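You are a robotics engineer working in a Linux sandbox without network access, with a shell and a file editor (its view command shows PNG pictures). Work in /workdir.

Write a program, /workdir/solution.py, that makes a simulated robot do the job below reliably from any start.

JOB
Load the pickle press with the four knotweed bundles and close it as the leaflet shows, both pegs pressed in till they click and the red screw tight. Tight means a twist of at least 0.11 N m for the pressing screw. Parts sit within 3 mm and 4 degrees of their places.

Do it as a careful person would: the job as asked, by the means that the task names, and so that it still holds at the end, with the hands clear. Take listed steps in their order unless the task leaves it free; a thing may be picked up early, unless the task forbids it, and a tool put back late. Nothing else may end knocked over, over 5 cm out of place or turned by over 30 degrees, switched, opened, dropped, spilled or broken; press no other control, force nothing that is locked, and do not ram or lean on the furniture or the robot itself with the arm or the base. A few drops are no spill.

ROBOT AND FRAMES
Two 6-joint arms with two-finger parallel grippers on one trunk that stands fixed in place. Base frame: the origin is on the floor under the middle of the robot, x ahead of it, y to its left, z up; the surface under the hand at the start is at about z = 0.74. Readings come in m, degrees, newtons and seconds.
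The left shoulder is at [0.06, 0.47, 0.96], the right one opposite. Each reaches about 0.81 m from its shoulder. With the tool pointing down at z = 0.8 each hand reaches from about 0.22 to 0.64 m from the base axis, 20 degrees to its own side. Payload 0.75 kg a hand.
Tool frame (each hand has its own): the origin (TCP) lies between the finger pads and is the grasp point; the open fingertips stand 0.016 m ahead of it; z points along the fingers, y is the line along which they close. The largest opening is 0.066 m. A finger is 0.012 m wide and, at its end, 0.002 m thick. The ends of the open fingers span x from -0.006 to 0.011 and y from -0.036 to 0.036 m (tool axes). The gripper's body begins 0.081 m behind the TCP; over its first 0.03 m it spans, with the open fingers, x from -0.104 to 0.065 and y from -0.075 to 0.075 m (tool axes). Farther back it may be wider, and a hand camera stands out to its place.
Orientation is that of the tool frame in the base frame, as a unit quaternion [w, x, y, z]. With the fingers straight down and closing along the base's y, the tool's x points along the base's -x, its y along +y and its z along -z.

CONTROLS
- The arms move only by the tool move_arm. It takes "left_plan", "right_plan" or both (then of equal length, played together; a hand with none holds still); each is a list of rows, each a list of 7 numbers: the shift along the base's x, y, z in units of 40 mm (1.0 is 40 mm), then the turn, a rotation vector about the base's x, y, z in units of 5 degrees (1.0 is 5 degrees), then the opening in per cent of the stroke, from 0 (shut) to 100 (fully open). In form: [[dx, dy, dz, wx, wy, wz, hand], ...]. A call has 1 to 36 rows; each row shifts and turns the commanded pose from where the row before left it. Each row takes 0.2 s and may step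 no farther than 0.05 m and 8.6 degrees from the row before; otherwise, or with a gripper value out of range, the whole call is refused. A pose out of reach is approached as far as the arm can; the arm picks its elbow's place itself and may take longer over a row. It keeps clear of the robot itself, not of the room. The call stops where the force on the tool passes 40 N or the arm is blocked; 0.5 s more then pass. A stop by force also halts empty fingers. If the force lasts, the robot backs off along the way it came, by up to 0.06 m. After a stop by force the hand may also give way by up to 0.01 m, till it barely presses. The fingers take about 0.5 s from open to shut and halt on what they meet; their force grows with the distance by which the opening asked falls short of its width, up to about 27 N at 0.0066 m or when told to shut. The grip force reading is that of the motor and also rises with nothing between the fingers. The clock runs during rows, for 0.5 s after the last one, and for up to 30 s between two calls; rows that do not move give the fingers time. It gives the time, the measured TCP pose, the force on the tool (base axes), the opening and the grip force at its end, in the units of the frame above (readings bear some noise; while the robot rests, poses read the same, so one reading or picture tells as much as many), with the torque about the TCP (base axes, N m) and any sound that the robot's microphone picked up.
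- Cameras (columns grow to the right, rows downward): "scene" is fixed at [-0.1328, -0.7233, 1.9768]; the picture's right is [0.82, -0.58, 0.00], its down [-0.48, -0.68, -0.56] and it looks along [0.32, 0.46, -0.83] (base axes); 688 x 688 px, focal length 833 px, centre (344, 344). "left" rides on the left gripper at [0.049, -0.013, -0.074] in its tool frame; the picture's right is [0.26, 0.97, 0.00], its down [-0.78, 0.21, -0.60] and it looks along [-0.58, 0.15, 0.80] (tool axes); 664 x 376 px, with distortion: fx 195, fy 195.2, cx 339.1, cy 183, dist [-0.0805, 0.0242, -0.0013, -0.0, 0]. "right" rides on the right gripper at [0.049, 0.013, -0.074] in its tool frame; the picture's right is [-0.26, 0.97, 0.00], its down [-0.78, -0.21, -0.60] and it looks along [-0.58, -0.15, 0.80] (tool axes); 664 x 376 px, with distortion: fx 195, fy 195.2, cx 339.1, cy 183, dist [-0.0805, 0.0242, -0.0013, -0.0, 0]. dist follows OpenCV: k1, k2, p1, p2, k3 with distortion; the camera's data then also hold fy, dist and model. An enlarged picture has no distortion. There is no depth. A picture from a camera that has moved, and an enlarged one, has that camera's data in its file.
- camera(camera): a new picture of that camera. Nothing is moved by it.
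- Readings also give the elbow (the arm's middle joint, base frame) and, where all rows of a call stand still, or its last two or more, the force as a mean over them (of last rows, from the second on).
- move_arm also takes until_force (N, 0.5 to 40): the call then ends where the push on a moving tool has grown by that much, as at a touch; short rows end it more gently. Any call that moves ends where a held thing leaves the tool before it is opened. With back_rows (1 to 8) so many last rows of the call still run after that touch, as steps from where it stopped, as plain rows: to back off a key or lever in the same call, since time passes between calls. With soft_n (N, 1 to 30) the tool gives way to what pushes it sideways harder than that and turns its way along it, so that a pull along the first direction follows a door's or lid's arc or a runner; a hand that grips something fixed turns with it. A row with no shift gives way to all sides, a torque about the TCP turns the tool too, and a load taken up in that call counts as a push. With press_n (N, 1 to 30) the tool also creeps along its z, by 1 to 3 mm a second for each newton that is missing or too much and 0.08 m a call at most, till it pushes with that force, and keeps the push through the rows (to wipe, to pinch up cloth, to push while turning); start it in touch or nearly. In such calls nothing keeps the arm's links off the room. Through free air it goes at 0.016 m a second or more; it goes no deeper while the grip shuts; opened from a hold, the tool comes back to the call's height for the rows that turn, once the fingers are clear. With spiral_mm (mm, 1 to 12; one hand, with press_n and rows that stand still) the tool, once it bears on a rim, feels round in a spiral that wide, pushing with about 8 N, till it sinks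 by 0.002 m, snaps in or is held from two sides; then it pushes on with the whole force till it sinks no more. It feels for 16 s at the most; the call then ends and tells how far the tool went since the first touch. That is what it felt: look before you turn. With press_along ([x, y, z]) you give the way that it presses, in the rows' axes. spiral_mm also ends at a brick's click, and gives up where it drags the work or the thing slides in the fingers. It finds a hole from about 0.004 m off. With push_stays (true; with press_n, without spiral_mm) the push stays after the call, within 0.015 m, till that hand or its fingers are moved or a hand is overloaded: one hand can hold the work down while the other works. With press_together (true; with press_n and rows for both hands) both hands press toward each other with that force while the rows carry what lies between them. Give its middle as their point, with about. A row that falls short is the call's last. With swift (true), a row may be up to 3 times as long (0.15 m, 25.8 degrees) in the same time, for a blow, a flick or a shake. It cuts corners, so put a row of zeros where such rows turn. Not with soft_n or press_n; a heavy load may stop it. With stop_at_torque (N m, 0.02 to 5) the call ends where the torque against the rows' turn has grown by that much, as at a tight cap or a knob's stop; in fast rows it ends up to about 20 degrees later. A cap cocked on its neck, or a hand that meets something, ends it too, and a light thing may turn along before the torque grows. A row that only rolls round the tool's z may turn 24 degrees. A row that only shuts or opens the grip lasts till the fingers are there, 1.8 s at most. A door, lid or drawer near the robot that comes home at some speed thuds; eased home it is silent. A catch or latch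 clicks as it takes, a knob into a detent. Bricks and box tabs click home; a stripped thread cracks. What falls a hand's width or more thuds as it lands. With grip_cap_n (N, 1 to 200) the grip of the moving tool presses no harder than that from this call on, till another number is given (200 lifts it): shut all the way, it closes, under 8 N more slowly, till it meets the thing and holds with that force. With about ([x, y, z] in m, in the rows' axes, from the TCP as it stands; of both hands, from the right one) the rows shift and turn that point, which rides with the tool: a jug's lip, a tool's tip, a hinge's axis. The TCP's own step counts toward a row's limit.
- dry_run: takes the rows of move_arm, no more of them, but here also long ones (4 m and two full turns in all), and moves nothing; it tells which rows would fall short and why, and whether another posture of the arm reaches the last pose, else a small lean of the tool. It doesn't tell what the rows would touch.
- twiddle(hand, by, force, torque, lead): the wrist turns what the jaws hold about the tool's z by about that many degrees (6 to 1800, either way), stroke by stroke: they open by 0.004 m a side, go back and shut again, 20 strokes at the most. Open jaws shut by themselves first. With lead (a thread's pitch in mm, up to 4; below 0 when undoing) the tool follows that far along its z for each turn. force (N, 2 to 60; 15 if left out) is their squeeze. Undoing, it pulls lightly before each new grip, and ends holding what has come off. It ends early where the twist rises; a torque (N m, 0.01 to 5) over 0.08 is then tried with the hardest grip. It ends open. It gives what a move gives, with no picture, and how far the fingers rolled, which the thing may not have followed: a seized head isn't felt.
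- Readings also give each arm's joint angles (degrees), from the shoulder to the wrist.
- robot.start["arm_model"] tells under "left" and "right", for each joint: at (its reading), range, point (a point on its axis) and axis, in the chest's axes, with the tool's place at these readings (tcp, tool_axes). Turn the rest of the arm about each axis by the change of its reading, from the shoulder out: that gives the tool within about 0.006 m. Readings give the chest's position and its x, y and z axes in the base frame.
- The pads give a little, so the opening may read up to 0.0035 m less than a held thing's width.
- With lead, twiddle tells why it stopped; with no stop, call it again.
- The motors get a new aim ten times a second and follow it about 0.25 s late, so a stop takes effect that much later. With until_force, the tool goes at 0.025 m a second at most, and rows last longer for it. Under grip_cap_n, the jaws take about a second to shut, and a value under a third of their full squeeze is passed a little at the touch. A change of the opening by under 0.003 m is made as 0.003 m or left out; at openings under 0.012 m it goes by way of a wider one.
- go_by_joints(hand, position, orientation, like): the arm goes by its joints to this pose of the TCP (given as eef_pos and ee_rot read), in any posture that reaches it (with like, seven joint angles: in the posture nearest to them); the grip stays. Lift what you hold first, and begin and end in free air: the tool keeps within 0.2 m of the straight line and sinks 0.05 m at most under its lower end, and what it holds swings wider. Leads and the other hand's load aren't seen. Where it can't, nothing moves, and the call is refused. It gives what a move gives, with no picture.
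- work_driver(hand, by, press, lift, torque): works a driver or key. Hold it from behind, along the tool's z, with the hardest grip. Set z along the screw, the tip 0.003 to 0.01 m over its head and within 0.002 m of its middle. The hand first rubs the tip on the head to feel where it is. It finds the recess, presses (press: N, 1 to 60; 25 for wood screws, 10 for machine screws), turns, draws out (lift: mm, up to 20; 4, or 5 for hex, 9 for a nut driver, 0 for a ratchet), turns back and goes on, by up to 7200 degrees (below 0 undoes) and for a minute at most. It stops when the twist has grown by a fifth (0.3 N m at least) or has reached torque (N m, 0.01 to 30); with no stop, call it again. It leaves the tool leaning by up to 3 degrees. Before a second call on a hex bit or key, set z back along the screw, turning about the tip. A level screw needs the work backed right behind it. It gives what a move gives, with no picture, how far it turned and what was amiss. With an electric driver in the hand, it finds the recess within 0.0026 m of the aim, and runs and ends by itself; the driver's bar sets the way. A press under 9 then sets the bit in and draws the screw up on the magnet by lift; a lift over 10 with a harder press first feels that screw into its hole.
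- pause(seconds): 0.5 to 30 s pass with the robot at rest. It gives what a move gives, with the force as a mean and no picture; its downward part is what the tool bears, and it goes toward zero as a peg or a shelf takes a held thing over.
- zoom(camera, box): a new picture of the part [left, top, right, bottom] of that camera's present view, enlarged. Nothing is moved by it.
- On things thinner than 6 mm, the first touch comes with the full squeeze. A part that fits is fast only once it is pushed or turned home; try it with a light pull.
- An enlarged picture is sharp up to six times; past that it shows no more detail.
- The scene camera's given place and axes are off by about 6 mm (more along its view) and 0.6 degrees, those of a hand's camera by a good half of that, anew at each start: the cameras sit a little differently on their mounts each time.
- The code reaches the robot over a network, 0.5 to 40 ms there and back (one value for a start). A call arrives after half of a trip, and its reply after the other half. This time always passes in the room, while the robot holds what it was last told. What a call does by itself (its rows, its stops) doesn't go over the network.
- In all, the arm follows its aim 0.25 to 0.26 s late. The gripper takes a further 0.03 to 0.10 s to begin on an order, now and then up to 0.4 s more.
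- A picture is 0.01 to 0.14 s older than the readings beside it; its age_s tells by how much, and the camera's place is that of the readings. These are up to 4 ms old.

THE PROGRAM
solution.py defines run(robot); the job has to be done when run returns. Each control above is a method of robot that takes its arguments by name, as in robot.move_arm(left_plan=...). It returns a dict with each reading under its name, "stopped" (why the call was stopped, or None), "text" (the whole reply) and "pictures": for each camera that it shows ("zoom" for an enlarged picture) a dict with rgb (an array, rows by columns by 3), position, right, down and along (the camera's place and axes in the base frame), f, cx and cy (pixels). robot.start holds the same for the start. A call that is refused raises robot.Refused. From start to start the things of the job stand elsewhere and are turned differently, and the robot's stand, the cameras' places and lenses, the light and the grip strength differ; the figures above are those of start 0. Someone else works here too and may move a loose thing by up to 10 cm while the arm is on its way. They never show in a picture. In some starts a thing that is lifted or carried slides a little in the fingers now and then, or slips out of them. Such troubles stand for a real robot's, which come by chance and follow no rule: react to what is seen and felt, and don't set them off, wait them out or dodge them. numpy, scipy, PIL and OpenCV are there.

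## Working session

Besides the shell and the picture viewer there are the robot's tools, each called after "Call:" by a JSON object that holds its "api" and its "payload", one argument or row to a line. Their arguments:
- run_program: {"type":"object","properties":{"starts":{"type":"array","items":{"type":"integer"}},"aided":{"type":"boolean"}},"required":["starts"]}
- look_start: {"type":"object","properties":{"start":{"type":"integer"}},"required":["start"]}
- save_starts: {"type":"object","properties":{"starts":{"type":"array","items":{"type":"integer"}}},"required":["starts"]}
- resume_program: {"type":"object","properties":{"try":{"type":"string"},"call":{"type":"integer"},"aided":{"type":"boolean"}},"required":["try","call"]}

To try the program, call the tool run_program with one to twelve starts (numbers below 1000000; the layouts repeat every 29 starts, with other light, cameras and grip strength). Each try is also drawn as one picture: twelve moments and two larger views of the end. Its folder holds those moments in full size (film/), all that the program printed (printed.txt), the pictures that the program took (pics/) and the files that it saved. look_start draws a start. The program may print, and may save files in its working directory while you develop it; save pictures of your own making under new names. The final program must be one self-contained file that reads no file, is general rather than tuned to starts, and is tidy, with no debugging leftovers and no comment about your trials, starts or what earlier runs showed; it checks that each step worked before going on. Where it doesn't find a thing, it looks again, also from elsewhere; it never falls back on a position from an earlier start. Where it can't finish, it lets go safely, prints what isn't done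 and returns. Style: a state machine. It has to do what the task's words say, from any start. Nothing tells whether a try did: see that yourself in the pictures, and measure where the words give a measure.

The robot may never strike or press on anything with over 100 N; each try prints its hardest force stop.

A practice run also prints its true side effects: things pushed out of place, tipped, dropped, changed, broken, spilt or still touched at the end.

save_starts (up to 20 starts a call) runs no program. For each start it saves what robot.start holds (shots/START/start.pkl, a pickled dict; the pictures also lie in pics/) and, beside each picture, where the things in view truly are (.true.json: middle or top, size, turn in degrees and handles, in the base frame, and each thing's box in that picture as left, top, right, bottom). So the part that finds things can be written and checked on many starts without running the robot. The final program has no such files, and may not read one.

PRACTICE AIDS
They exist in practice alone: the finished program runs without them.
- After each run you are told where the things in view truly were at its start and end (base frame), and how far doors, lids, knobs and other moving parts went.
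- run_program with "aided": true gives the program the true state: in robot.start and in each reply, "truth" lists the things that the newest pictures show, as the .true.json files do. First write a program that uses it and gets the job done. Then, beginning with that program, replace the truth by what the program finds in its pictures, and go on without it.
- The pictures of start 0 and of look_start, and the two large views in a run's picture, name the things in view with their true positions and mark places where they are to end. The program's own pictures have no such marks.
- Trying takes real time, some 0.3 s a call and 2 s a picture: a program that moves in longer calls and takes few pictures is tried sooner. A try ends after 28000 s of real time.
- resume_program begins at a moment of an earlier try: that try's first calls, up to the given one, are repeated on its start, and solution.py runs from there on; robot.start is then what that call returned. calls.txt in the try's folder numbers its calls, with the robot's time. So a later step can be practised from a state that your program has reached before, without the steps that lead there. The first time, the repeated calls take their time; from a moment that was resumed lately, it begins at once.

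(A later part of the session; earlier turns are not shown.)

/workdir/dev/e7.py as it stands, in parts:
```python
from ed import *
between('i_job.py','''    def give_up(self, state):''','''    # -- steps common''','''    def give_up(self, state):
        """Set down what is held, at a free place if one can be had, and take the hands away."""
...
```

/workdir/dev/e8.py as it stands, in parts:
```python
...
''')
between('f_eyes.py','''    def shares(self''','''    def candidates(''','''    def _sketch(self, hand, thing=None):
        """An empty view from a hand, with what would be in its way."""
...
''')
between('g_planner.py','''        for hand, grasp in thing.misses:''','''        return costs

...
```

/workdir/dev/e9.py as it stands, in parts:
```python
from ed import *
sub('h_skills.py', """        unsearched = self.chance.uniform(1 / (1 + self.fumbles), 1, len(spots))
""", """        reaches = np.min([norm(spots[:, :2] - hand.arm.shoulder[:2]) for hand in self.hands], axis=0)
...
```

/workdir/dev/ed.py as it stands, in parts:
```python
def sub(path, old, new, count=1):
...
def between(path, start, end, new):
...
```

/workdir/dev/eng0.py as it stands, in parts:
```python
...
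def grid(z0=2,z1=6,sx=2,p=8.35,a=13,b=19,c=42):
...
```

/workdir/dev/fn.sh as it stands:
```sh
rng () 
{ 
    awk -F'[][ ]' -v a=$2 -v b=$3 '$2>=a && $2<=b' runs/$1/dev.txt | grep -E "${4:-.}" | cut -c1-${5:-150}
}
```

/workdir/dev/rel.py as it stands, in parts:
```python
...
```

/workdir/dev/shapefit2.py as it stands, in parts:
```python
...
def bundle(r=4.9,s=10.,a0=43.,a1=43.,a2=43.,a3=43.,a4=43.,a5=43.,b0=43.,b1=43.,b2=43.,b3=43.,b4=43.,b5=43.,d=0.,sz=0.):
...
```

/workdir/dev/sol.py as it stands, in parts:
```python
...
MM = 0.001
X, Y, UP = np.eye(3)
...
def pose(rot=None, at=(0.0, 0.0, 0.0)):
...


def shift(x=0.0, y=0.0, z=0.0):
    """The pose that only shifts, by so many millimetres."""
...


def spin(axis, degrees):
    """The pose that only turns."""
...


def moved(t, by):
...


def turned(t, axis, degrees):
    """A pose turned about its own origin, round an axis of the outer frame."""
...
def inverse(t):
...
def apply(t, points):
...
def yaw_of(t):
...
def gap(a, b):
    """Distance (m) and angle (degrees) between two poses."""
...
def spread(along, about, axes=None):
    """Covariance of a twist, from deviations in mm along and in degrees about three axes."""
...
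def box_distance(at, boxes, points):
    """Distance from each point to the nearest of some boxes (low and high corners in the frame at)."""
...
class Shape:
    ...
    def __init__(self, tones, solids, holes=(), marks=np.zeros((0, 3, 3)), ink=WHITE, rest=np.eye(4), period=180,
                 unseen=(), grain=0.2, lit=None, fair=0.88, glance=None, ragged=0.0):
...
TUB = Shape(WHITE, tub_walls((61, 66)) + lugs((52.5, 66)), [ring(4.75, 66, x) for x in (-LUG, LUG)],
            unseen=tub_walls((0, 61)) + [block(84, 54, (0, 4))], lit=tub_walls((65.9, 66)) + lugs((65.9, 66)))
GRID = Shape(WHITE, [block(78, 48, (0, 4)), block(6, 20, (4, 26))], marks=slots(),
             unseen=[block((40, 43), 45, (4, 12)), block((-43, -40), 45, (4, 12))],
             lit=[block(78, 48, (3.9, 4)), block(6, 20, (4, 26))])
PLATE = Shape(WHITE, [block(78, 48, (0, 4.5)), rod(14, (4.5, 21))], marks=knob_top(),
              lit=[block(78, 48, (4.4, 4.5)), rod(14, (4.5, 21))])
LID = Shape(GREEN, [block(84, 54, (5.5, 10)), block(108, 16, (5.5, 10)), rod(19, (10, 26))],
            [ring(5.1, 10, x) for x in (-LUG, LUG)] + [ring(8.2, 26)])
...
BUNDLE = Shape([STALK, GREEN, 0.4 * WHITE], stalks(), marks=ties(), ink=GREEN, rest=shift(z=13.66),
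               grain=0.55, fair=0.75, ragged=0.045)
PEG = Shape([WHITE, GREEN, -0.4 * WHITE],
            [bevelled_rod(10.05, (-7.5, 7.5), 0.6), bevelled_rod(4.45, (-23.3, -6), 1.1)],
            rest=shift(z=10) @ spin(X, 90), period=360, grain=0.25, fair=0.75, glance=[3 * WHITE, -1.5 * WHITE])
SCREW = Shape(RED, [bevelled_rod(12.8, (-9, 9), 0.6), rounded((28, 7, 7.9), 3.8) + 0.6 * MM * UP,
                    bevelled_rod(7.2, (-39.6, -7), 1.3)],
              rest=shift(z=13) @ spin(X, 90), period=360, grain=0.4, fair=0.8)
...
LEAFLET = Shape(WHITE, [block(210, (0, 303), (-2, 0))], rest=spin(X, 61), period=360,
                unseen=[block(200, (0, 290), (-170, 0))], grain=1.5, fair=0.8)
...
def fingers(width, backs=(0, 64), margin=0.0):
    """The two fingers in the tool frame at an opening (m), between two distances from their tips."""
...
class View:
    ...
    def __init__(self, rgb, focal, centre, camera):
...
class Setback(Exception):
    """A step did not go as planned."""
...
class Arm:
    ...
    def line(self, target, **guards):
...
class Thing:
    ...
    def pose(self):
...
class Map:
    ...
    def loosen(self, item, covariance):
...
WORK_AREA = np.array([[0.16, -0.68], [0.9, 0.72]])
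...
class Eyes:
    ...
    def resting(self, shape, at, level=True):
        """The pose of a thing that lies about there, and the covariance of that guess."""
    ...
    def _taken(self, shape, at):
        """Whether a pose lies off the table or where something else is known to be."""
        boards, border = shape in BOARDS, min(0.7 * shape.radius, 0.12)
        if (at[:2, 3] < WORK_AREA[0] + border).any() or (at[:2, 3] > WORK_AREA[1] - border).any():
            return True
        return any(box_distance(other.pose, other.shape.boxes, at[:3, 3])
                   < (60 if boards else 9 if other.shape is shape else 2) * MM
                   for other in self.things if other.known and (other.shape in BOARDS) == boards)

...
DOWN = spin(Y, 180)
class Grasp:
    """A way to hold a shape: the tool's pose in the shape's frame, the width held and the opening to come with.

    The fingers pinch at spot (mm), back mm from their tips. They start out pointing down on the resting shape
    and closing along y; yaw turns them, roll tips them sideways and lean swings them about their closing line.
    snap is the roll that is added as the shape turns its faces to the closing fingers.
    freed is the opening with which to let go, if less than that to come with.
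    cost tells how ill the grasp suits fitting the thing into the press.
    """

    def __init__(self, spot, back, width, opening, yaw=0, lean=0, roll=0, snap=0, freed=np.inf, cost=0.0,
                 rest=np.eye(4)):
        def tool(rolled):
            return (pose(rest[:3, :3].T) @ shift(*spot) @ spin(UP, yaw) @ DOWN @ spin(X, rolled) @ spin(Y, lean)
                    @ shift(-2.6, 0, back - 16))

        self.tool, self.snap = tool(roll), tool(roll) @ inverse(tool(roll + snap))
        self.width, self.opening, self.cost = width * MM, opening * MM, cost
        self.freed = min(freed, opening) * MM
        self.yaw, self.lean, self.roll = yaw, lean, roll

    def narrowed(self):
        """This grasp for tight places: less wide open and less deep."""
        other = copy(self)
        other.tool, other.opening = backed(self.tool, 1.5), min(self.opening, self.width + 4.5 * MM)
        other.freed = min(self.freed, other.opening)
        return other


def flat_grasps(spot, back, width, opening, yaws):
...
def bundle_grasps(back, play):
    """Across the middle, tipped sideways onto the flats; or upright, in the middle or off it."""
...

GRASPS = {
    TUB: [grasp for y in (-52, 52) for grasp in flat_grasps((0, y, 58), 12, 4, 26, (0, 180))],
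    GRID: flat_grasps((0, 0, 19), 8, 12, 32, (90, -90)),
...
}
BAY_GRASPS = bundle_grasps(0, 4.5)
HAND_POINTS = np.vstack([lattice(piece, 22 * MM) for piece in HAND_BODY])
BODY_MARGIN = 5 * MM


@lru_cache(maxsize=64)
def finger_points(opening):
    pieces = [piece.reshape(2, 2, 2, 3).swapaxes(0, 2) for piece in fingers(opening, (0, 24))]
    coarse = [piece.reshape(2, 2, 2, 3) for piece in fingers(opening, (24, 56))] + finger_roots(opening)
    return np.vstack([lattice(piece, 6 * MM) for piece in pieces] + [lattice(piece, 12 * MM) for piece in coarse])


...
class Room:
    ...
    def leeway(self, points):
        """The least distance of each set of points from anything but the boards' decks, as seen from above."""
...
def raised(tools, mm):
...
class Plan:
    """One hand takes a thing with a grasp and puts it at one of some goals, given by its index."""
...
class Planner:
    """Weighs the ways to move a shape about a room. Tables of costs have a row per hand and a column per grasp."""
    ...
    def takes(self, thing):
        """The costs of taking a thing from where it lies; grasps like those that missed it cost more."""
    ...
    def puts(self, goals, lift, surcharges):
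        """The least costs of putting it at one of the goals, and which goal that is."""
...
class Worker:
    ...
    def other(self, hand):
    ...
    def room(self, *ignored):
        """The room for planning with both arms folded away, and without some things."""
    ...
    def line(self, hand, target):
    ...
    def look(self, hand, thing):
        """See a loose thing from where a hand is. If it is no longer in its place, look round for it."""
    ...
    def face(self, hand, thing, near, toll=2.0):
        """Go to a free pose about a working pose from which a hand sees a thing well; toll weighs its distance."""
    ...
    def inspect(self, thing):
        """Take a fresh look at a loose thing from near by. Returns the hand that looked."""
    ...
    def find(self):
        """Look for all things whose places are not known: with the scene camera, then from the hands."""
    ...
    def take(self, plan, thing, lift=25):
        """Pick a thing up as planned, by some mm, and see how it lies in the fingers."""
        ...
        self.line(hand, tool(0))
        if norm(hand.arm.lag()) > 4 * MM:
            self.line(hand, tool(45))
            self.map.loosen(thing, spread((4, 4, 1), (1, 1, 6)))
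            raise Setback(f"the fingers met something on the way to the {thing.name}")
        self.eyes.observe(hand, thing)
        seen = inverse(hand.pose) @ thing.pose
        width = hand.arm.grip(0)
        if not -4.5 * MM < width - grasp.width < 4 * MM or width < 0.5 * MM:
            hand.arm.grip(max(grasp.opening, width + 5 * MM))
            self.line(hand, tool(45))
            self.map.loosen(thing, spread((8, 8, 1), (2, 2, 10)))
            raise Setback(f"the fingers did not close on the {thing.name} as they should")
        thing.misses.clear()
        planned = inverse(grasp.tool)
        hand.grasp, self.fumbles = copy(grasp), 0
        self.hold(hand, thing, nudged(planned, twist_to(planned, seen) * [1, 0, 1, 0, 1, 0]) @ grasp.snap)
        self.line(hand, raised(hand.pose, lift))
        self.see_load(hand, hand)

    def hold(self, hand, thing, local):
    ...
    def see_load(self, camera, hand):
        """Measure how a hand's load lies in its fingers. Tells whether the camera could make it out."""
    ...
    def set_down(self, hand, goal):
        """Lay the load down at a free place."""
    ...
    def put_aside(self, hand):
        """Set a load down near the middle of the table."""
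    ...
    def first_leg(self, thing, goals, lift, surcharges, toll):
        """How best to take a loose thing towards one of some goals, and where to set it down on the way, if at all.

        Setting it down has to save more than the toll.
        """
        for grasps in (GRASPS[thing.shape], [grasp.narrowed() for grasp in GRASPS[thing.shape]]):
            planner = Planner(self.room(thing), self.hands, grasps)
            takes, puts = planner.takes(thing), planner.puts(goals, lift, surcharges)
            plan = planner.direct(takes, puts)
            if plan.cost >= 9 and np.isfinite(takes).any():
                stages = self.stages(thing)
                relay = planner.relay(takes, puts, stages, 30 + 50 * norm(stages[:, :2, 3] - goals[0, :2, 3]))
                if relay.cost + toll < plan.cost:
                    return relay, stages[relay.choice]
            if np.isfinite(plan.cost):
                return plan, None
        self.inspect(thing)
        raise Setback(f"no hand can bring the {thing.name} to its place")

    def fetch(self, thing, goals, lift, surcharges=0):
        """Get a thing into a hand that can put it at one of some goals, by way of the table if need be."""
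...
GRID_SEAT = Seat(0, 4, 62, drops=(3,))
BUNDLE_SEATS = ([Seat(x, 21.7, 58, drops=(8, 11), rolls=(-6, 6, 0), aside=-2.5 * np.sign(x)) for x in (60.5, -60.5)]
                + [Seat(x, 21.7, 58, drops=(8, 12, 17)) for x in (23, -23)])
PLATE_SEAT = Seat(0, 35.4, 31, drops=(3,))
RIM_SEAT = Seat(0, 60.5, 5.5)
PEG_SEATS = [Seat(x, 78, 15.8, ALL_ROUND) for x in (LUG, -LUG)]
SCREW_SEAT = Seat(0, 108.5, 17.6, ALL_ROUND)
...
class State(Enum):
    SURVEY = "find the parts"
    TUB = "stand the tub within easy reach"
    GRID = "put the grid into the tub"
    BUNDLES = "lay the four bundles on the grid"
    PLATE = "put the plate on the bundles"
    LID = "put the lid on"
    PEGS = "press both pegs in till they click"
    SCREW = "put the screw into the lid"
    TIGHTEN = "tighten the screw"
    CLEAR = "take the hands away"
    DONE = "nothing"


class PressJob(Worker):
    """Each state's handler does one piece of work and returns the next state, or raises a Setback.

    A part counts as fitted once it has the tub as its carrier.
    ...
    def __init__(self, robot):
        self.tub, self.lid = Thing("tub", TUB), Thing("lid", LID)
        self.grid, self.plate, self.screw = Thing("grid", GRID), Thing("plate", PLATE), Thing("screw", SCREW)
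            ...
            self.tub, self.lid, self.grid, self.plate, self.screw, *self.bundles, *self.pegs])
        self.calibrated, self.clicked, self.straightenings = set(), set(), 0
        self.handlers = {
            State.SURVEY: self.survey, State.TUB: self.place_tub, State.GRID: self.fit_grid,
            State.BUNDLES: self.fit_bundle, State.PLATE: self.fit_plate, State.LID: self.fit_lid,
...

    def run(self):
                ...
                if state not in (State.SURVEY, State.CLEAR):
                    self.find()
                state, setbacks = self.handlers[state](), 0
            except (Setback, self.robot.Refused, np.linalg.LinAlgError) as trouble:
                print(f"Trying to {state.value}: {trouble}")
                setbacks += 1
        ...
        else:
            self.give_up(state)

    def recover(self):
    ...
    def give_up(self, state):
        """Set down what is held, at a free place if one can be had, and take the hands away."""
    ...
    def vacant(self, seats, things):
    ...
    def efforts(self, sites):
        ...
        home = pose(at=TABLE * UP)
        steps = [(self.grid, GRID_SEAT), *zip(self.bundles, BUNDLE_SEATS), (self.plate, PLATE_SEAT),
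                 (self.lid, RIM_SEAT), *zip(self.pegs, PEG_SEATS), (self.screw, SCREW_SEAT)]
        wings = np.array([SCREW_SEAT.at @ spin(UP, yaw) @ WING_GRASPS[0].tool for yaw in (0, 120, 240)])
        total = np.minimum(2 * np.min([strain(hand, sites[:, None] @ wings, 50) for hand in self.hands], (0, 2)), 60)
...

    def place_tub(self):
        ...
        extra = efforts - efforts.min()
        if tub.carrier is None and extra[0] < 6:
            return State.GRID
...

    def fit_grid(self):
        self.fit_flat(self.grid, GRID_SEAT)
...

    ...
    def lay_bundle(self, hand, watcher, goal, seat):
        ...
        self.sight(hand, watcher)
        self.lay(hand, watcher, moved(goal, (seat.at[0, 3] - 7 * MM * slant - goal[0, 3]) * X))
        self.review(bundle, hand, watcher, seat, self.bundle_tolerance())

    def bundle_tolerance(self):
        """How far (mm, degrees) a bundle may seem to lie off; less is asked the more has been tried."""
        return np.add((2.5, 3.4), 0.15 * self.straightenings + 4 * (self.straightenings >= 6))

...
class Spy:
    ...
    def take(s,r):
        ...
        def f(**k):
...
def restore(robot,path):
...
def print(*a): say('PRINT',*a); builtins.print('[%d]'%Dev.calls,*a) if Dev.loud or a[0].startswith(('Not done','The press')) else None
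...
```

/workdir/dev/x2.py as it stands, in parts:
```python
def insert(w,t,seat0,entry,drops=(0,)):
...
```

```bash
cd /workdir; . dev/fn.sh; rng 055_start17 75 160 'TOOK|PRINT|SIGHT|lowered|line|LAID|REVIEW|WATCHER' 190; python3 dev/rel.py 055 | cut -c1-200
```

```text
[75 112] line left [514.3 312.1 774.9] lag [ 0.3 -0.3  0.2] F [0.4 0.3 1.2] w 31.7
[78 115] line left [513.3 313.5 795.6] lag [ 1.  -1.1  3.8] F [ 0.7 -0.9 -3.8] w 11.0
[79 115] TOOK grid left yaw lean roll 90 0 0 cost 1.2
[81 120] WATCHER right
[88 128] SIGHT grid [-2.1 -2.6 87.6] yaw -1.1 tilt 1.1 TRUE [-2.2 -3.5 88. ] yaw -1 tilt 1
[93 132] SIGHT grid [-0.1  0.1 76.5] yaw -0.1 tilt 0.2 TRUE [ 0.  0. 76.] yaw 0 tilt 0
[94 135] line left [451.5  90.9 832. ] lag [-0.6 -0.3  0.2] F [-2.4  4.   0.1] w 11.0
[95 136] line left [451.9  90.1 830.1] lag [-1.   0.5 -3.9] F [ 0.4 -0.5  4.7] w 11.0
[96 138] line left [452.9  89.  825.4] lag [-2.   1.6 -7.2] F [-0.7  1.1  7.7] w 11.2
[96 138] lowered 52.2
[97 140] line left [451.1  89.7 834.6] lag [ 1.8 -0.7  5.8] F [ 1.9 -1.4 -3.6] w 11.0
[97 140] PRINT Trying to put the grid into the tub: the grid caught on the tub
[98 141] line left [449.7  90.8 848. ] lag [ 1.4 -1.1  6.6] F [ 0.4 -0.7 -4.7] w 11.0
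[102 146] WATCHER right
[110 159] SIGHT grid [-1.1  2.9 86.2] yaw 0.4 tilt 1.1 TRUE [-1.4  1.5 86. ] yaw 1 tilt 1
[115 163] SIGHT grid [ 0.6 -1.1 77.4] yaw 0.0 tilt 0.2 TRUE [ 0.6 -2.1 77. ] yaw 1 tilt 0
[123 174] SIGHT grid [ 0.7  1.5 78.6] yaw -0.1 tilt 0.3 TRUE [ 0.7  0.7 78. ] yaw 0 tilt 0
[128 178] SIGHT grid [-0.  -1.1 77.3] yaw -0.1 tilt 0.4 TRUE [-0.  -1.4 77. ] yaw 0 tilt 0
[129 182] line left [446.8  88.4 832.2] lag [-0.6 -1.5  0.1] F [-5.4  5.5  0. ] w 11.0
[130 184] line left [448.   87.1 829.4] lag [-1.8 -0.2 -3.1] F [-0.1 -0.8  4.6] w 11.0
[131 186] line left [449.4  85.7 825.3] lag [-3.2  1.2 -7. ] F [-1.  -0.1  7.5] w 11.2
[131 186] lowered 52.0
[132 187] line left [448.6  87.2 834.8] lag [ 0.8 -1.5  5.5] F [ 0.4 -0.4 -4.6] w 11.0
[132 187] PRINT Trying to put the grid into the tub: the grid caught on the tub
[133 189] line left [448.6  88.4 849.3] lag [ 0.  -1.2  5.5] F [ 1.  -1.1 -4.3] w 11.0
[137 193] WATCHER right
[144 199] SIGHT grid [-1.8  1.1 84.4] yaw -0.2 tilt 2.0 TRUE [-0.  -1.4 85. ] yaw 0 tilt 2
[149 204] SIGHT grid [ 1.  -1.4 76.9] yaw -0.2 tilt 0.2 TRUE [ 2.  -2.2 77. ] yaw 0 tilt 0
[154 208] SIGHT grid [ 0.3  0.  76.7] yaw -0.2 tilt 0.4 TRUE [ 0.7 -0.7 77. ] yaw 0 tilt 0
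[155 212] line left [445.   88.5 829.1] lag [ 1.6 -2.   3.1] F [-3.1  3.2  0.2] w 11.0
[156 214] line left [446.1  87.7 825.7] lag [ 0.5 -1.2  0.5] F [-0.7  0.9  1.3] w 11.0
[157 215] line left [446.1  87.5 816.8] lag [ 0.5 -1.   1.4] F [ 1.  -1.7  0.9] w 11.0
[157 215] lowered 43.6
[159 217] line left [446.1  87.5 804.8] lag [ 0.6 -0.8  0.3] F [ 0.2 -0.5  1.4] w 11.0
[160 219] line left [445.5  87.7 788.7] lag [ 1.2 -1.   2.4] F [0.1 0.1 1.3] w 11.0
start17 [246  left  -90 0 23 cost 4 | [57.6  0.1 32.7] [57.3  0.1 33. ] yaw 2 -> [60.1  0.  22. ] yaw 1 [0.2 0.2 2.9]
start17 [320  left  -90 0 -23 cost  | [-57.1  -0.2  29.3] [-57.3  -0.1  29. ] yaw 2 -> [-59.5  -0.8  22. ] yaw 2 [-0.4 -0.7 -0.3]
start17 [379  left  -90 0 0 cost 3. | [22.9 -0.2 33.6] [22.6 -0.8 34. ] yaw 0 -> [23.3 -0.1 22. ] yaw 0 [ 1.3 -1.1  5.7]
start17 [438  left  90 8 0 cost 5.3 | [-22.9  -0.8  38.7] [-23.4  -1.3  39. ] yaw 0 -> [-24.8  -1.3  22. ] yaw 0 [ 0.7 -0.7  3.5]
start17 [444  left  90 8 0 cost 5.3 | [-22.9  -0.8  38.7] [-23.4  -1.3  39. ] yaw 0 -> [-59.5  -0.8  22. ] yaw 2 [ 0.7 -0.7  3.5]
start17 [447  left  90 8 0 cost 5.3 | [-22.9  -0.8  38.7] [-23.4  -1.3  39. ] yaw 0 -> [60.1  0.  22. ] yaw 1 [ 0.7 -0.7  3.5]
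start17 [450  left  90 8 0 cost 5.3 | [-22.9  -0.8  38.7] [-23.4  -1.3  39. ] yaw 0 -> [24.  -0.8 22. ] yaw 0 [ 0.7 -0.7  3.5]
start17 [453  left  90 8 0 cost 5.3 | [-22.9  -0.8  38.7] [-23.4  -1.3  39. ] yaw 0 -> [-24.8  -1.3  22. ] yaw 0 [ 0.7 -0.7  3.5]
start20 [202  left  90 0 -23 cost 4 | [56.4  0.2 32.4] [56.  0. 33.] yaw 1 -> [58. -0. 22.] yaw 2 [-0.9 -0.7  3. ]
start20 [250  left  90 -8 -23 cost  | [57.3 -0.6 29. ] [59. -1. 28.] yaw 2 -> [59. -1. 22.] yaw 1 [ 1.1 -0.5  3.5]
start20 [327  left  -90 8 -23 cost  | [-57.7  -0.6  33.1] [-57.  -0.  33.] yaw 0 -> [-61.    0.1  22. ] yaw -1 [ 0.3 -1.3  3.1]
start20 [387  left  90 0 0 cost 2.9 | [23.2 -0.1 33.1] [23.   0.6 34. ] yaw 0 -> [23.   0.6 22. ] yaw 0 [-0.4 -1.6  3. ]
start20 [438  left  -90 0 0 cost 3. | [-23.6  -0.6  32.7] [-24.   -0.6  33. ] yaw 0 -> [-24.    0.4  22. ] yaw 0 [-1.4  0.2  0.5]
start20 [444  left  -90 0 0 cost 3. | [-23.6  -0.6  32.7] [-24.   -0.6  33. ] yaw 0 -> [-24.    0.4  22. ] yaw 0 [-1.4  0.2  0.5]
start20 [447  left  -90 0 0 cost 3. | [-23.6  -0.6  32.7] [-24.   -0.6  33. ] yaw 0 -> [-61.    0.1  22. ] yaw -1 [-1.4  0.2  0.5]
start20 [450  left  -90 0 0 cost 3. | [-23.6  -0.6  32.7] [-24.   -0.6  33. ] yaw 0 -> [59. -1. 22.] yaw 1 [-1.4  0.2  0.5]
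start20 [453  left  -90 0 0 cost 3. | [-23.6  -0.6  32.7] [-24.   -0.6  33. ] yaw 0 -> [23.   0.6 22. ] yaw 0 [-1.4  0.2  0.5]
start22 [197  left  90 0 23 cost 4. | [58.1 -0.6 31.8] [56.6  0.1 33. ] yaw 1 -> [60.5 -0.4 22. ] yaw 0 [ 0.1 -1.2  3.7]
start22 [256  left  90 0 -23 cost 4 | [-57.8   0.   32.6] [-58.5   0.1  33. ] yaw 1 -> [-61.5   0.6  22. ] yaw 1 [ 0.2 -0.5  3.2]
start22 [310  left  -90 0 0 cost 2. | [22.7 -0.2 33.3] [21.2  0.  34. ] yaw 1 -> [22.3  0.9 22. ] yaw 1 [ 0.7 -1.3  2.8]
start22 [363  left  90 0 0 cost 4.7 | [-23.3   0.4  34.2] [-25.    1.5  35. ] yaw 1 -> [-25.    1.5  22. ] yaw 1 [ 0.8 -0.3  3.6]
start22 [369  left  90 0 0 cost 4.7 | [-23.3   0.4  34.2] [-25.    1.5  35. ] yaw 1 -> [-25.    1.5  22. ] yaw 1 [ 0.8 -0.3  3.6]
start22 [417  left  90 0 0 cost 8.7 | [-22.9   0.5  28.7] [-23.2   0.2  29. ] yaw 1 -> [-23.2   0.2  22. ] yaw 1 [ 1.4 -0.4  3.6]
start22 [423  left  90 0 0 cost 8.7 | [-22.9   0.5  28.7] [-23.2   0.2  29. ] yaw 1 -> [-23.2   0.2  22. ] yaw 1 [ 1.4 -0.4  3.6]
start22 [426  left  90 0 0 cost 8.7 | [-22.9   0.5  28.7] [-23.2   0.2  29. ] yaw 1 -> [-61.7  -0.4  22. ] yaw 1 [ 1.4 -0.4  3.6]
start22 [429  left  90 0 0 cost 8.7 | [-22.9   0.5  28.7] [-23.2   0.2  29. ] yaw 1 -> [60.5 -0.4 22. ] yaw 0 [ 1.4 -0.4  3.6]
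start22 [432  left  90 0 0 cost 8.7 | [-22.9   0.5  28.7] [-23.2   0.2  29. ] yaw 1 -> [22.2 -0.1 22. ] yaw 1 [ 1.4 -0.4  3.6]
start23 [236  left  90 0 23 cost 4. | [57.   0.2 28.9] [56.3  1.3 29. ] yaw 0 -> [57.2  1.6 22. ] yaw 0 [-0.5 -0.1  2.5]
start23 [292  left  -90 0 -23 cost  | [56.7  0.5 30.6] [57.6  0.7 31. ] yaw 1 -> [56.6  0.3 22. ] yaw -1 [ 0.8 -0.7  1.8]
start23 [351  left  90 -8 23 cost 1 | [56.9 -0.4 32.6] [57.4 -1.5 32. ] yaw 0 -> [60.5 -1.4 22. ] yaw 1 [-1.3 -0.5  3.1]
start23 [426  left  -90 8 -23 cost  | [-58.1   0.2  32.3] [-57.9   0.3  32. ] yaw 0 -> [-61.1   0.1  22. ] yaw 2 [-0.2 -0.8  1.9]
start23 [483  left  -90 0 0 cost 3. | [22.4  0.3 32.5] [21.2  0.6 33. ] yaw 0 -> [22.1  1.  22. ] yaw 0 [-0.  -1.6  6.2]
start23 [544  left  90 16 0 cost 4. | [-23.1  -0.1  38.4] [-23.4  -0.4  39. ] yaw 0 -> [-24.3  -0.8  22. ] yaw 0 [ 0.1 -1.   1.6]
start23 [550  left  90 16 0 cost 4. | [-23.1  -0.1  38.4] [-23.4  -0.4  39. ] yaw 0 -> [22.1  1.  22. ] yaw 0 [ 0.1 -1.   1.6]
start23 [553  left  90 16 0 cost 4. | [-23.1  -0.1  38.4] [-23.4  -0.4  39. ] yaw 0 -> [60.5 -1.4 22. ] yaw 1 [ 0.1 -1.   1.6]
start23 [556  left  90 16 0 cost 4. | [-23.1  -0.1  38.4] [-23.4  -0.4  39. ] yaw 0 -> [-61.1   0.1  22. ] yaw 2 [ 0.1 -1.   1.6]
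start23 [559  left  90 16 0 cost 4. | [-23.1  -0.1  38.4] [-23.4  -0.4  39. ] yaw 0 -> [-24.3  -0.8  22. ] yaw 0 [ 0.1 -1.   1.6]
```

```bash
cd /workdir; cat dev/t25.py | head -40; cat dev/ed.py; sed -n 1,94p src/b_shapes.py
```

```text
import sys; sys.path.insert(0,'/workdir/dev'); import os; os.chdir('/tmp')
from sol import *
import glob,time
job,_=restore(None,sorted(glob.glob('/workdir/runs/053_start3/ck_PEGS_5*.pkl'))[-1])
spots = np.array([(x, y, TABLE + 0.015) for x in np.arange(0.26, 0.85, 0.04) for y in np.arange(-0.62, 0.67, 0.04)])
t=time.time(); views = [(hand, tool, chances) for hand, tools in job.lookouts() for tool, chances in zip(tools, job.eyes.chances(hand, tools, spots))]
builtins.print(len(views),time.time()-t); un=np.ones(len(spots)); p=Thing('p',PEG)
for i in range(8):
    w=un*job.likelihoods(p,spots); hand,tool,c=views.pop(np.argmax([v[2]@w for v in views])); un*=1-.9*c
    builtins.print(hand.name,tool[:3,3].round(2),hand.arm.postures(tool).round(),'%.2f'%((un*job.likelihoods(p,spots)).sum()/job.likelihoods(p,spots).sum()))
    if i in (2,7):
        for r in un.reshape(15,-1)[::-1]: builtins.print(''.join(str(min(int(v*10),9)) for v in r[::-1]))
def sub(path, old, new, count=1):
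    p='/workdir/src/'+path; s=open(p).read()
    assert s.count(old)>=1, ('missing', path, old[:60])
    assert count!=1 or s.count(old)==1, ('many', path, old[:60])
    open(p,'w').write(s.replace(old,new))
def between(path, start, end, new):
    p='/workdir/src/'+path; s=open(p).read()
    i=s.index(start); j=s.index(end,i+1) if end else len(s)
    open(p,'w').write(s[:i]+new+s[j:])


# ---------------------------------------------------------------- shapes (sizes in mm)

TABLE = 0.74
BOARD_TOP = TABLE + 8 * MM
WHITE, GREEN, RED, STALK, WOOD = np.array(
    [(1 / 3, 1 / 3, 1 / 3), (-1, 1, 0), (0.5, -0.5, 0), (0.1, 0.7, -0.8), (0.7, -0.5, -0.7)])


def block(x, y, z):
    """Corners of a box. A single number stands for the range from minus to plus that."""
    x, y, z = [(-side, side) if np.isscalar(side) else side for side in (x, y, z)]
    return np.array([[a, b, c] for a in x for b in y for c in z]) * MM


def ring(radius, z, x=0.0, y=0.0, corners=36):
    angle = np.arange(corners) * 2 * np.pi / corners
    return np.column_stack([x + radius * np.cos(angle), y + radius * np.sin(angle),
                            np.full(corners, z)]) * MM


def rod(radius, z, x=0.0, y=0.0, corners=36):
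    return np.vstack([ring(radius, end, x, y, corners) for end in z])


def bevelled_rod(radius, z, bevel):
    return np.vstack([rod(radius - bevel, z), rod(radius, (z[0] + bevel, z[1] - bevel))])


def rounded(halves, radius):
    """A box with rounded edges."""
    ways = unit([way for way in np.ndindex(3, 3, 3) if any(way)])
    octant = np.subtract(halves, radius) + radius * ways
    return np.vstack([octant * signs for signs in block(1, 1, 1)])


def lattice(piece, spacing):
    """Points on the surface of a piece with eight corners in the order that block gives them."""
    corners = piece.reshape(2, 2, 2, 3)
    counts = [int(norm(np.diff(corners, axis=axis)).max() / spacing) + 2 for axis in range(3)]
    shares = np.stack(np.meshgrid(*[np.linspace(0, 1, count) for count in counts]), -1).reshape(-1, 3)
    shares = shares[((shares == 0) | (shares == 1)).any(1)]
    weights = np.stack([1 - shares, shares], 1)
    return np.einsum("ni,nj,nk,ijkd->nd", weights[..., 0], weights[..., 1], weights[..., 2], corners)


class Shape:
    """What a kind of thing looks like and what room it takes.

    tones: weights of the log colours in which it stands out from its surroundings
    glance: the tones by which it is first sought, if not just the first of these
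    solids: convex pieces whose union gives its outline; holes: dark rings on its upper faces
    marks: further edges on it, each as a point, a way along it and the way it faces; ink: the tone that falls there
    rest: its pose when it lies on a surface at height 0; period: yaw after which it looks the same
    unseen: pieces that take room but show no outline; grain: the finest detail worth a pixel
    lit: the pieces that show instead where only the upper faces catch the light
    fair: the share of its outline that lies on edges in a fair picture
    ragged: by what share one of its kind may look bigger or smaller than another
    """

    def __init__(self, tones, solids, holes=(), marks=np.zeros((0, 3, 3)), ink=WHITE, rest=np.eye(4), period=180,
                 unseen=(), grain=0.2, lit=None, fair=0.88, glance=None, ragged=0.0):
        self.tones, self.solids, self.holes, self.marks, self.ink = np.atleast_2d(tones), solids, holes, marks, ink
        self.glance = self.tones[:1] if glance is None else glance
        self.guises = [self] if lit is None else [Shape(tones, lit, holes, marks), self]
        self.rest, self.period, self.grain, self.fair, self.ragged = rest, period, grain * MM, fair, ragged
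        self.boxes = np.array([[piece.min(0), piece.max(0)] for piece in [*solids, *unseen]])
        self.opaque = self.boxes[:len(solids)]
        self.points = np.vstack(solids)
        self.radius = norm(self.points).max()
        self.bounds = block(*np.array([self.points.min(0), self.points.max(0)]).T / MM)

    @cached_property
    def blocks(self):
        return [block(*box.T / MM) for box in self.boxes]

    @cached_property
    def skin(self):
        """Points all over the room that it takes."""
        return np.vstack([lattice(piece, 15 * MM) for piece in self.blocks])

    @cached_property
    def brims(self):
        """Close-set points along the upper edges of its pieces."""
        return np.vstack([np.linspace(piece[a], piece[b], int(norm(piece[a] - piece[b]) / (3 * MM)) + 2)
                          for piece in self.blocks for a, b in ((1, 3), (3, 7), (7, 5), (5, 1))])


LUG = 96


def tub_walls(z):
    return [block(84, (50, 54), z), block(84, (-54, -50), z),
```

```bash
cd /workdir; cat > dev/e10.py <<'EOF'
from ed import *
# leaflet stands at the back, facing the robot
sub('f_eyes.py', """        return any(box_distance(other.pose, other.shape.boxes, at[:3, 3])
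""", """        if shape is LEAFLET and (at[0, 3] < WORK_AREA[:, 0].mean() - 0.04 or at[0, 2] > -0.6):
            return True
        return any(box_distance(other.pose, other.shape.boxes, at[:3, 3])
""")
sub('f_eyes.py', '"""Whether a pose lies off the table or where something else is known to be."""',
 '"""Whether a pose lies off the table or where something else is; the leaflet faces the robot from the back."""')
# grasps
between('g_planner.py', '    def __init__(self, spot, back, width', '    def narrowed(self):', '''    def __init__(self, spot, back, width, opening, yaw=0, lean=0, roll=0, snap=0, freed=np.inf, askew=0, cost=0.0,
                 rest=np.eye(4)):
        def tool(turned_by, rolled_by):
            return (pose(rest[:3, :3].T) @ shift(*spot) @ spin(UP, turned_by) @ DOWN @ spin(X, rolled_by)
                    @ spin(Y, lean) @ shift(-2.6, 0, back - 16))

        self.tool = tool(yaw + askew, roll)
        self.snap = self.tool @ inverse(tool(yaw, roll + snap))
        self.width, self.opening, self.freed = width * MM, opening * MM, min(freed, opening) * MM
        self.askew, self.cost = abs(askew), cost
        self.yaw, self.lean, self.roll = yaw, lean, roll

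''')
sub('g_planner.py', """    snap is the roll that is added as the shape turns its faces to the closing fingers.
""", """    snap is the roll that is added as the shape turns its faces to the closing fingers, askew the yaw that is undone.
""")
sub('g_planner.py', """BAY_GRASPS = bundle_grasps(0, 4.5)
""", """BAY_GRASPS = bundle_grasps(0, 4.5)
RESCUE_GRASPS = {
    TUB: [grasp for x in (-82, 82) for y in (-32, 32) for grasp in flat_grasps((x, y, 58), 12, 4, 26, (90, -90))],
    GRID: flat_grasps((0, 0, 19), 8, 40, 56, (0, 180)),
    PLATE: askew_grasps([(0, 0, 14.5)], 6, 28, 46, range(0, 360, 30), [0]),
    LID: askew_grasps([(0, 0, 19.5)], 6, 38, 56, range(0, 360, 30), [0]),
    BUNDLE: askew_grasps([(0, y, 0) for y in (-28, 0, 28)], 5, 29, 62, (90, -90), (-40, -20, 0, 20, 40)),
    PEG: askew_grasps([(0, 0, 0)], 4, 20, 40, (90, -90), (-40, -20, 0, 20, 40), PEG.rest),
    SCREW: askew_grasps([(0, 24, 0)], 5, 14.4, 40, (90, -90), (-40, -20, 0, 20, 40), SCREW.rest),
}
""")
sub('g_planner.py', """GRASPS = {
    TUB: [grasp for y""", """def askew_grasps(spots, back, width, opening, yaws, askews, rest=np.eye(4)):
    \"\"\"For things that are out of the other grasps' reach: leaning far over, and not square to the thing.\"\"\"
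    return [Grasp(spot, back, width, opening, yaw, lean, askew=askew, rest=rest)
            for spot in spots for yaw in yaws for askew in askews for lean in range(-60, 61, 12)]


GRASPS = {
    TUB: [grasp for y""")
sub('h_skills.py', "if not -4.5 * MM < width - grasp.width < 4 * MM or", "if not -4.5 < (width - grasp.width) / MM < 4 + 0.35 * grasp.askew or")
sub('h_skills.py', """        self.line(hand, raised(hand.pose, lift))
        self.see_load(hand, hand)
""", """        self.map.loosen(thing, spread(0.1 * grasp.askew, (0, 0, 0.3 * grasp.askew)))
        self.line(hand, raised(hand.pose, lift))
        self.see_load(hand, hand)
""")
sub('h_skills.py', "if plan.cost >= 9 and np.isfinite(takes).any():", "if plan.cost >= 9 and np.isfinite(takes).any() and np.isfinite(puts[0]).any():")
sub('h_skills.py', """        self.inspect(thing)
        raise Setback(f"no hand can bring the {thing.name} to its place")
""", """        if self.fumbles % 2 and np.isinf(takes).all():
            self.rescue(thing)
        else:
            self.inspect(thing)
        raise Setback(f"no hand could bring the {thing.name} to its place")

    def rescue(self, thing):
        \"\"\"Move a thing that none of its proper grasps can get at to a free place.\"\"\"
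        planner = Planner(self.room(thing), self.hands, RESCUE_GRASPS[thing.shape])
        costs = planner.takes(thing) + [grasp.askew / 12 for grasp in planner.grasps]
        if np.isfinite(costs).any():
            h, g = np.unravel_index(costs.argmin(), costs.shape)
            self.take(Plan(self.hands[h], planner.grasps[g], None, costs[h, g]), thing)
            self.put_aside(self.hands[h])
""")
# tub re-siting
sub('i_job.py', """        self.calibrated, self.clicked, self.straightenings = set(), set(), 0
""", """        self.calibrated, self.clicked, self.straightenings = set(), set(), 0
        self.site, self.pending = None, State.GRID
""")
sub('i_job.py', """                    self.find()
                state, setbacks""", """                    self.find()
                if state in LOADING and self.tub_has_strayed():
                    self.pending, state = state, State.TUB
                state, setbacks""")
sub('i_job.py', """            self.give_up(state)
""", """            self.give_up(self.pending if state is State.TUB else state)

    def tub_has_strayed(self):
        distance, angle = gap(self.site, self.tub.pose)
        return distance > 0.025 or angle > 12
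""")
sub('i_job.py', """    DONE = "nothing"

""", """    DONE = "nothing"


LOADING = (State.GRID, State.BUNDLES, State.PLATE, State.LID)

""")
sub('i_job.py', """        steps = [(self.grid, GRID_SEAT), *zip(self.bundles, BUNDLE_SEATS), (self.plate, PLATE_SEAT),
                 (self.lid, RIM_SEAT), *zip(self.pegs, PEG_SEATS), (self.screw, SCREW_SEAT)]
""", """        bundles = [bundle for bundle in self.bundles if bundle.carrier is not self.tub]
        steps = [(self.grid, GRID_SEAT), *zip(bundles, self.vacant(BUNDLE_SEATS, self.bundles)), (self.plate, PLATE_SEAT),
                 (self.lid, RIM_SEAT), *zip(self.pegs, PEG_SEATS), (self.screw, SCREW_SEAT)]
        steps = [(thing, seat) for thing, seat in steps if thing.carrier is not self.tub]
""")
between('i_job.py', "        if tub.carrier is None and extra[0] < 6:", "    def fit_grid(self):", '''        bearable = 6 + 3 * self.fumbles ** 2 + 8 * (self.grid.carrier is tub)
        if tub.carrier is not None or extra[0] >= bearable:
            sites = np.vstack([sites, sites @ spin(UP, 180)])
            plan = self.fetch(tub, sites, 32, np.tile(extra[1:], 2))
            self.set_down(plan.hand, sites[plan.choice])
            self.face(plan.hand, tub, plan.hand.pose)
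            self.look(plan.hand, tub)
        self.site = tub.pose
        return self.pending

''')
sub('i_job.py', "7 * MM * slant", "5 * MM * slant")
sub('i_job.py', "np.add((2.5, 3.4),", "np.add((2.3, 3.3),")
EOF
cd dev; python3 e10.py; cd ..; python3 dev/build.py
cat > dev/t27.py <<'EOF'
import sys; sys.path.insert(0,'/workdir/dev'); import os; os.chdir('/tmp')
from sol import *
from builtins import print
import glob,json,collections
rng=np.random.default_rng(1); res=collections.defaultdict(lambda: np.zeros(3,int)); bad=collections.defaultdict(list)
for run in ['055_start17','055_start20','055_start21','055_start22','055_start23','053_start3','053_start16','053_start8','053_start10']:
    job,_=restore(None,sorted(glob.glob(f'/workdir/runs/{run}/ck_TUB_*.pkl'),key=lambda f:int(f.split('_')[-1][:-4]))[0])
    for t in job.things:
        if t.shape not in GRASPS: continue
        t.misses=[]; home=t.local
        for k in range(8):
            a=rng.uniform(0,2*np.pi); d=rng.uniform(.05,.1)
            at=turned(moved(home,d*np.array([np.cos(a),np.sin(a),0])),UP,rng.uniform(-40,40))
            at=job.eyes.resting(t.shape,moved(spin(UP,yaw_of(at))@t.shape.rest,at[:3,3]))[0]
            if job.room(t).leeway(apply(at[None],t.shape.skin))[0]<4*MM: continue
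            t.local=at; ok=0
            for i,gs in enumerate((GRASPS[t.shape],[g.narrowed() for g in GRASPS[t.shape]],RESCUE_GRASPS[t.shape])):
                if np.isfinite(Planner(job.room(t),job.hands,gs).takes(t)).any(): ok=1+(i==2); break
            res[t.name][ok]+=1
            if ok!=1: bad[t.name].append((ok,*at[:2,3].round(2).tolist(),round(yaw_of(at))))
        t.local=home
for k in res: print(k,res[k],bad[k])
EOF
cd dev; time python3 t27.py
```

```text
tub [ 0 30  0] []
lid [0 9 0] []
grid [ 0 28  1] [(2, 0.59, 0.17, -29)]
plate [ 0 10  0] []
screw [ 0 52  0] []
bundle [  4 139   2] [(2, 0.74, 0.39, 21), (0, 0.76, 0.46, 8), (0, 0.76, 0.29, -6), (2, 0.78, 0.34, 29), (0, 0.83, 0.39, 14), (0, 0.76, 0.48, -12)]
peg [ 0 97  0] []
real	0m38.420s
user	0m38.485s
sys	0m0.048s
```

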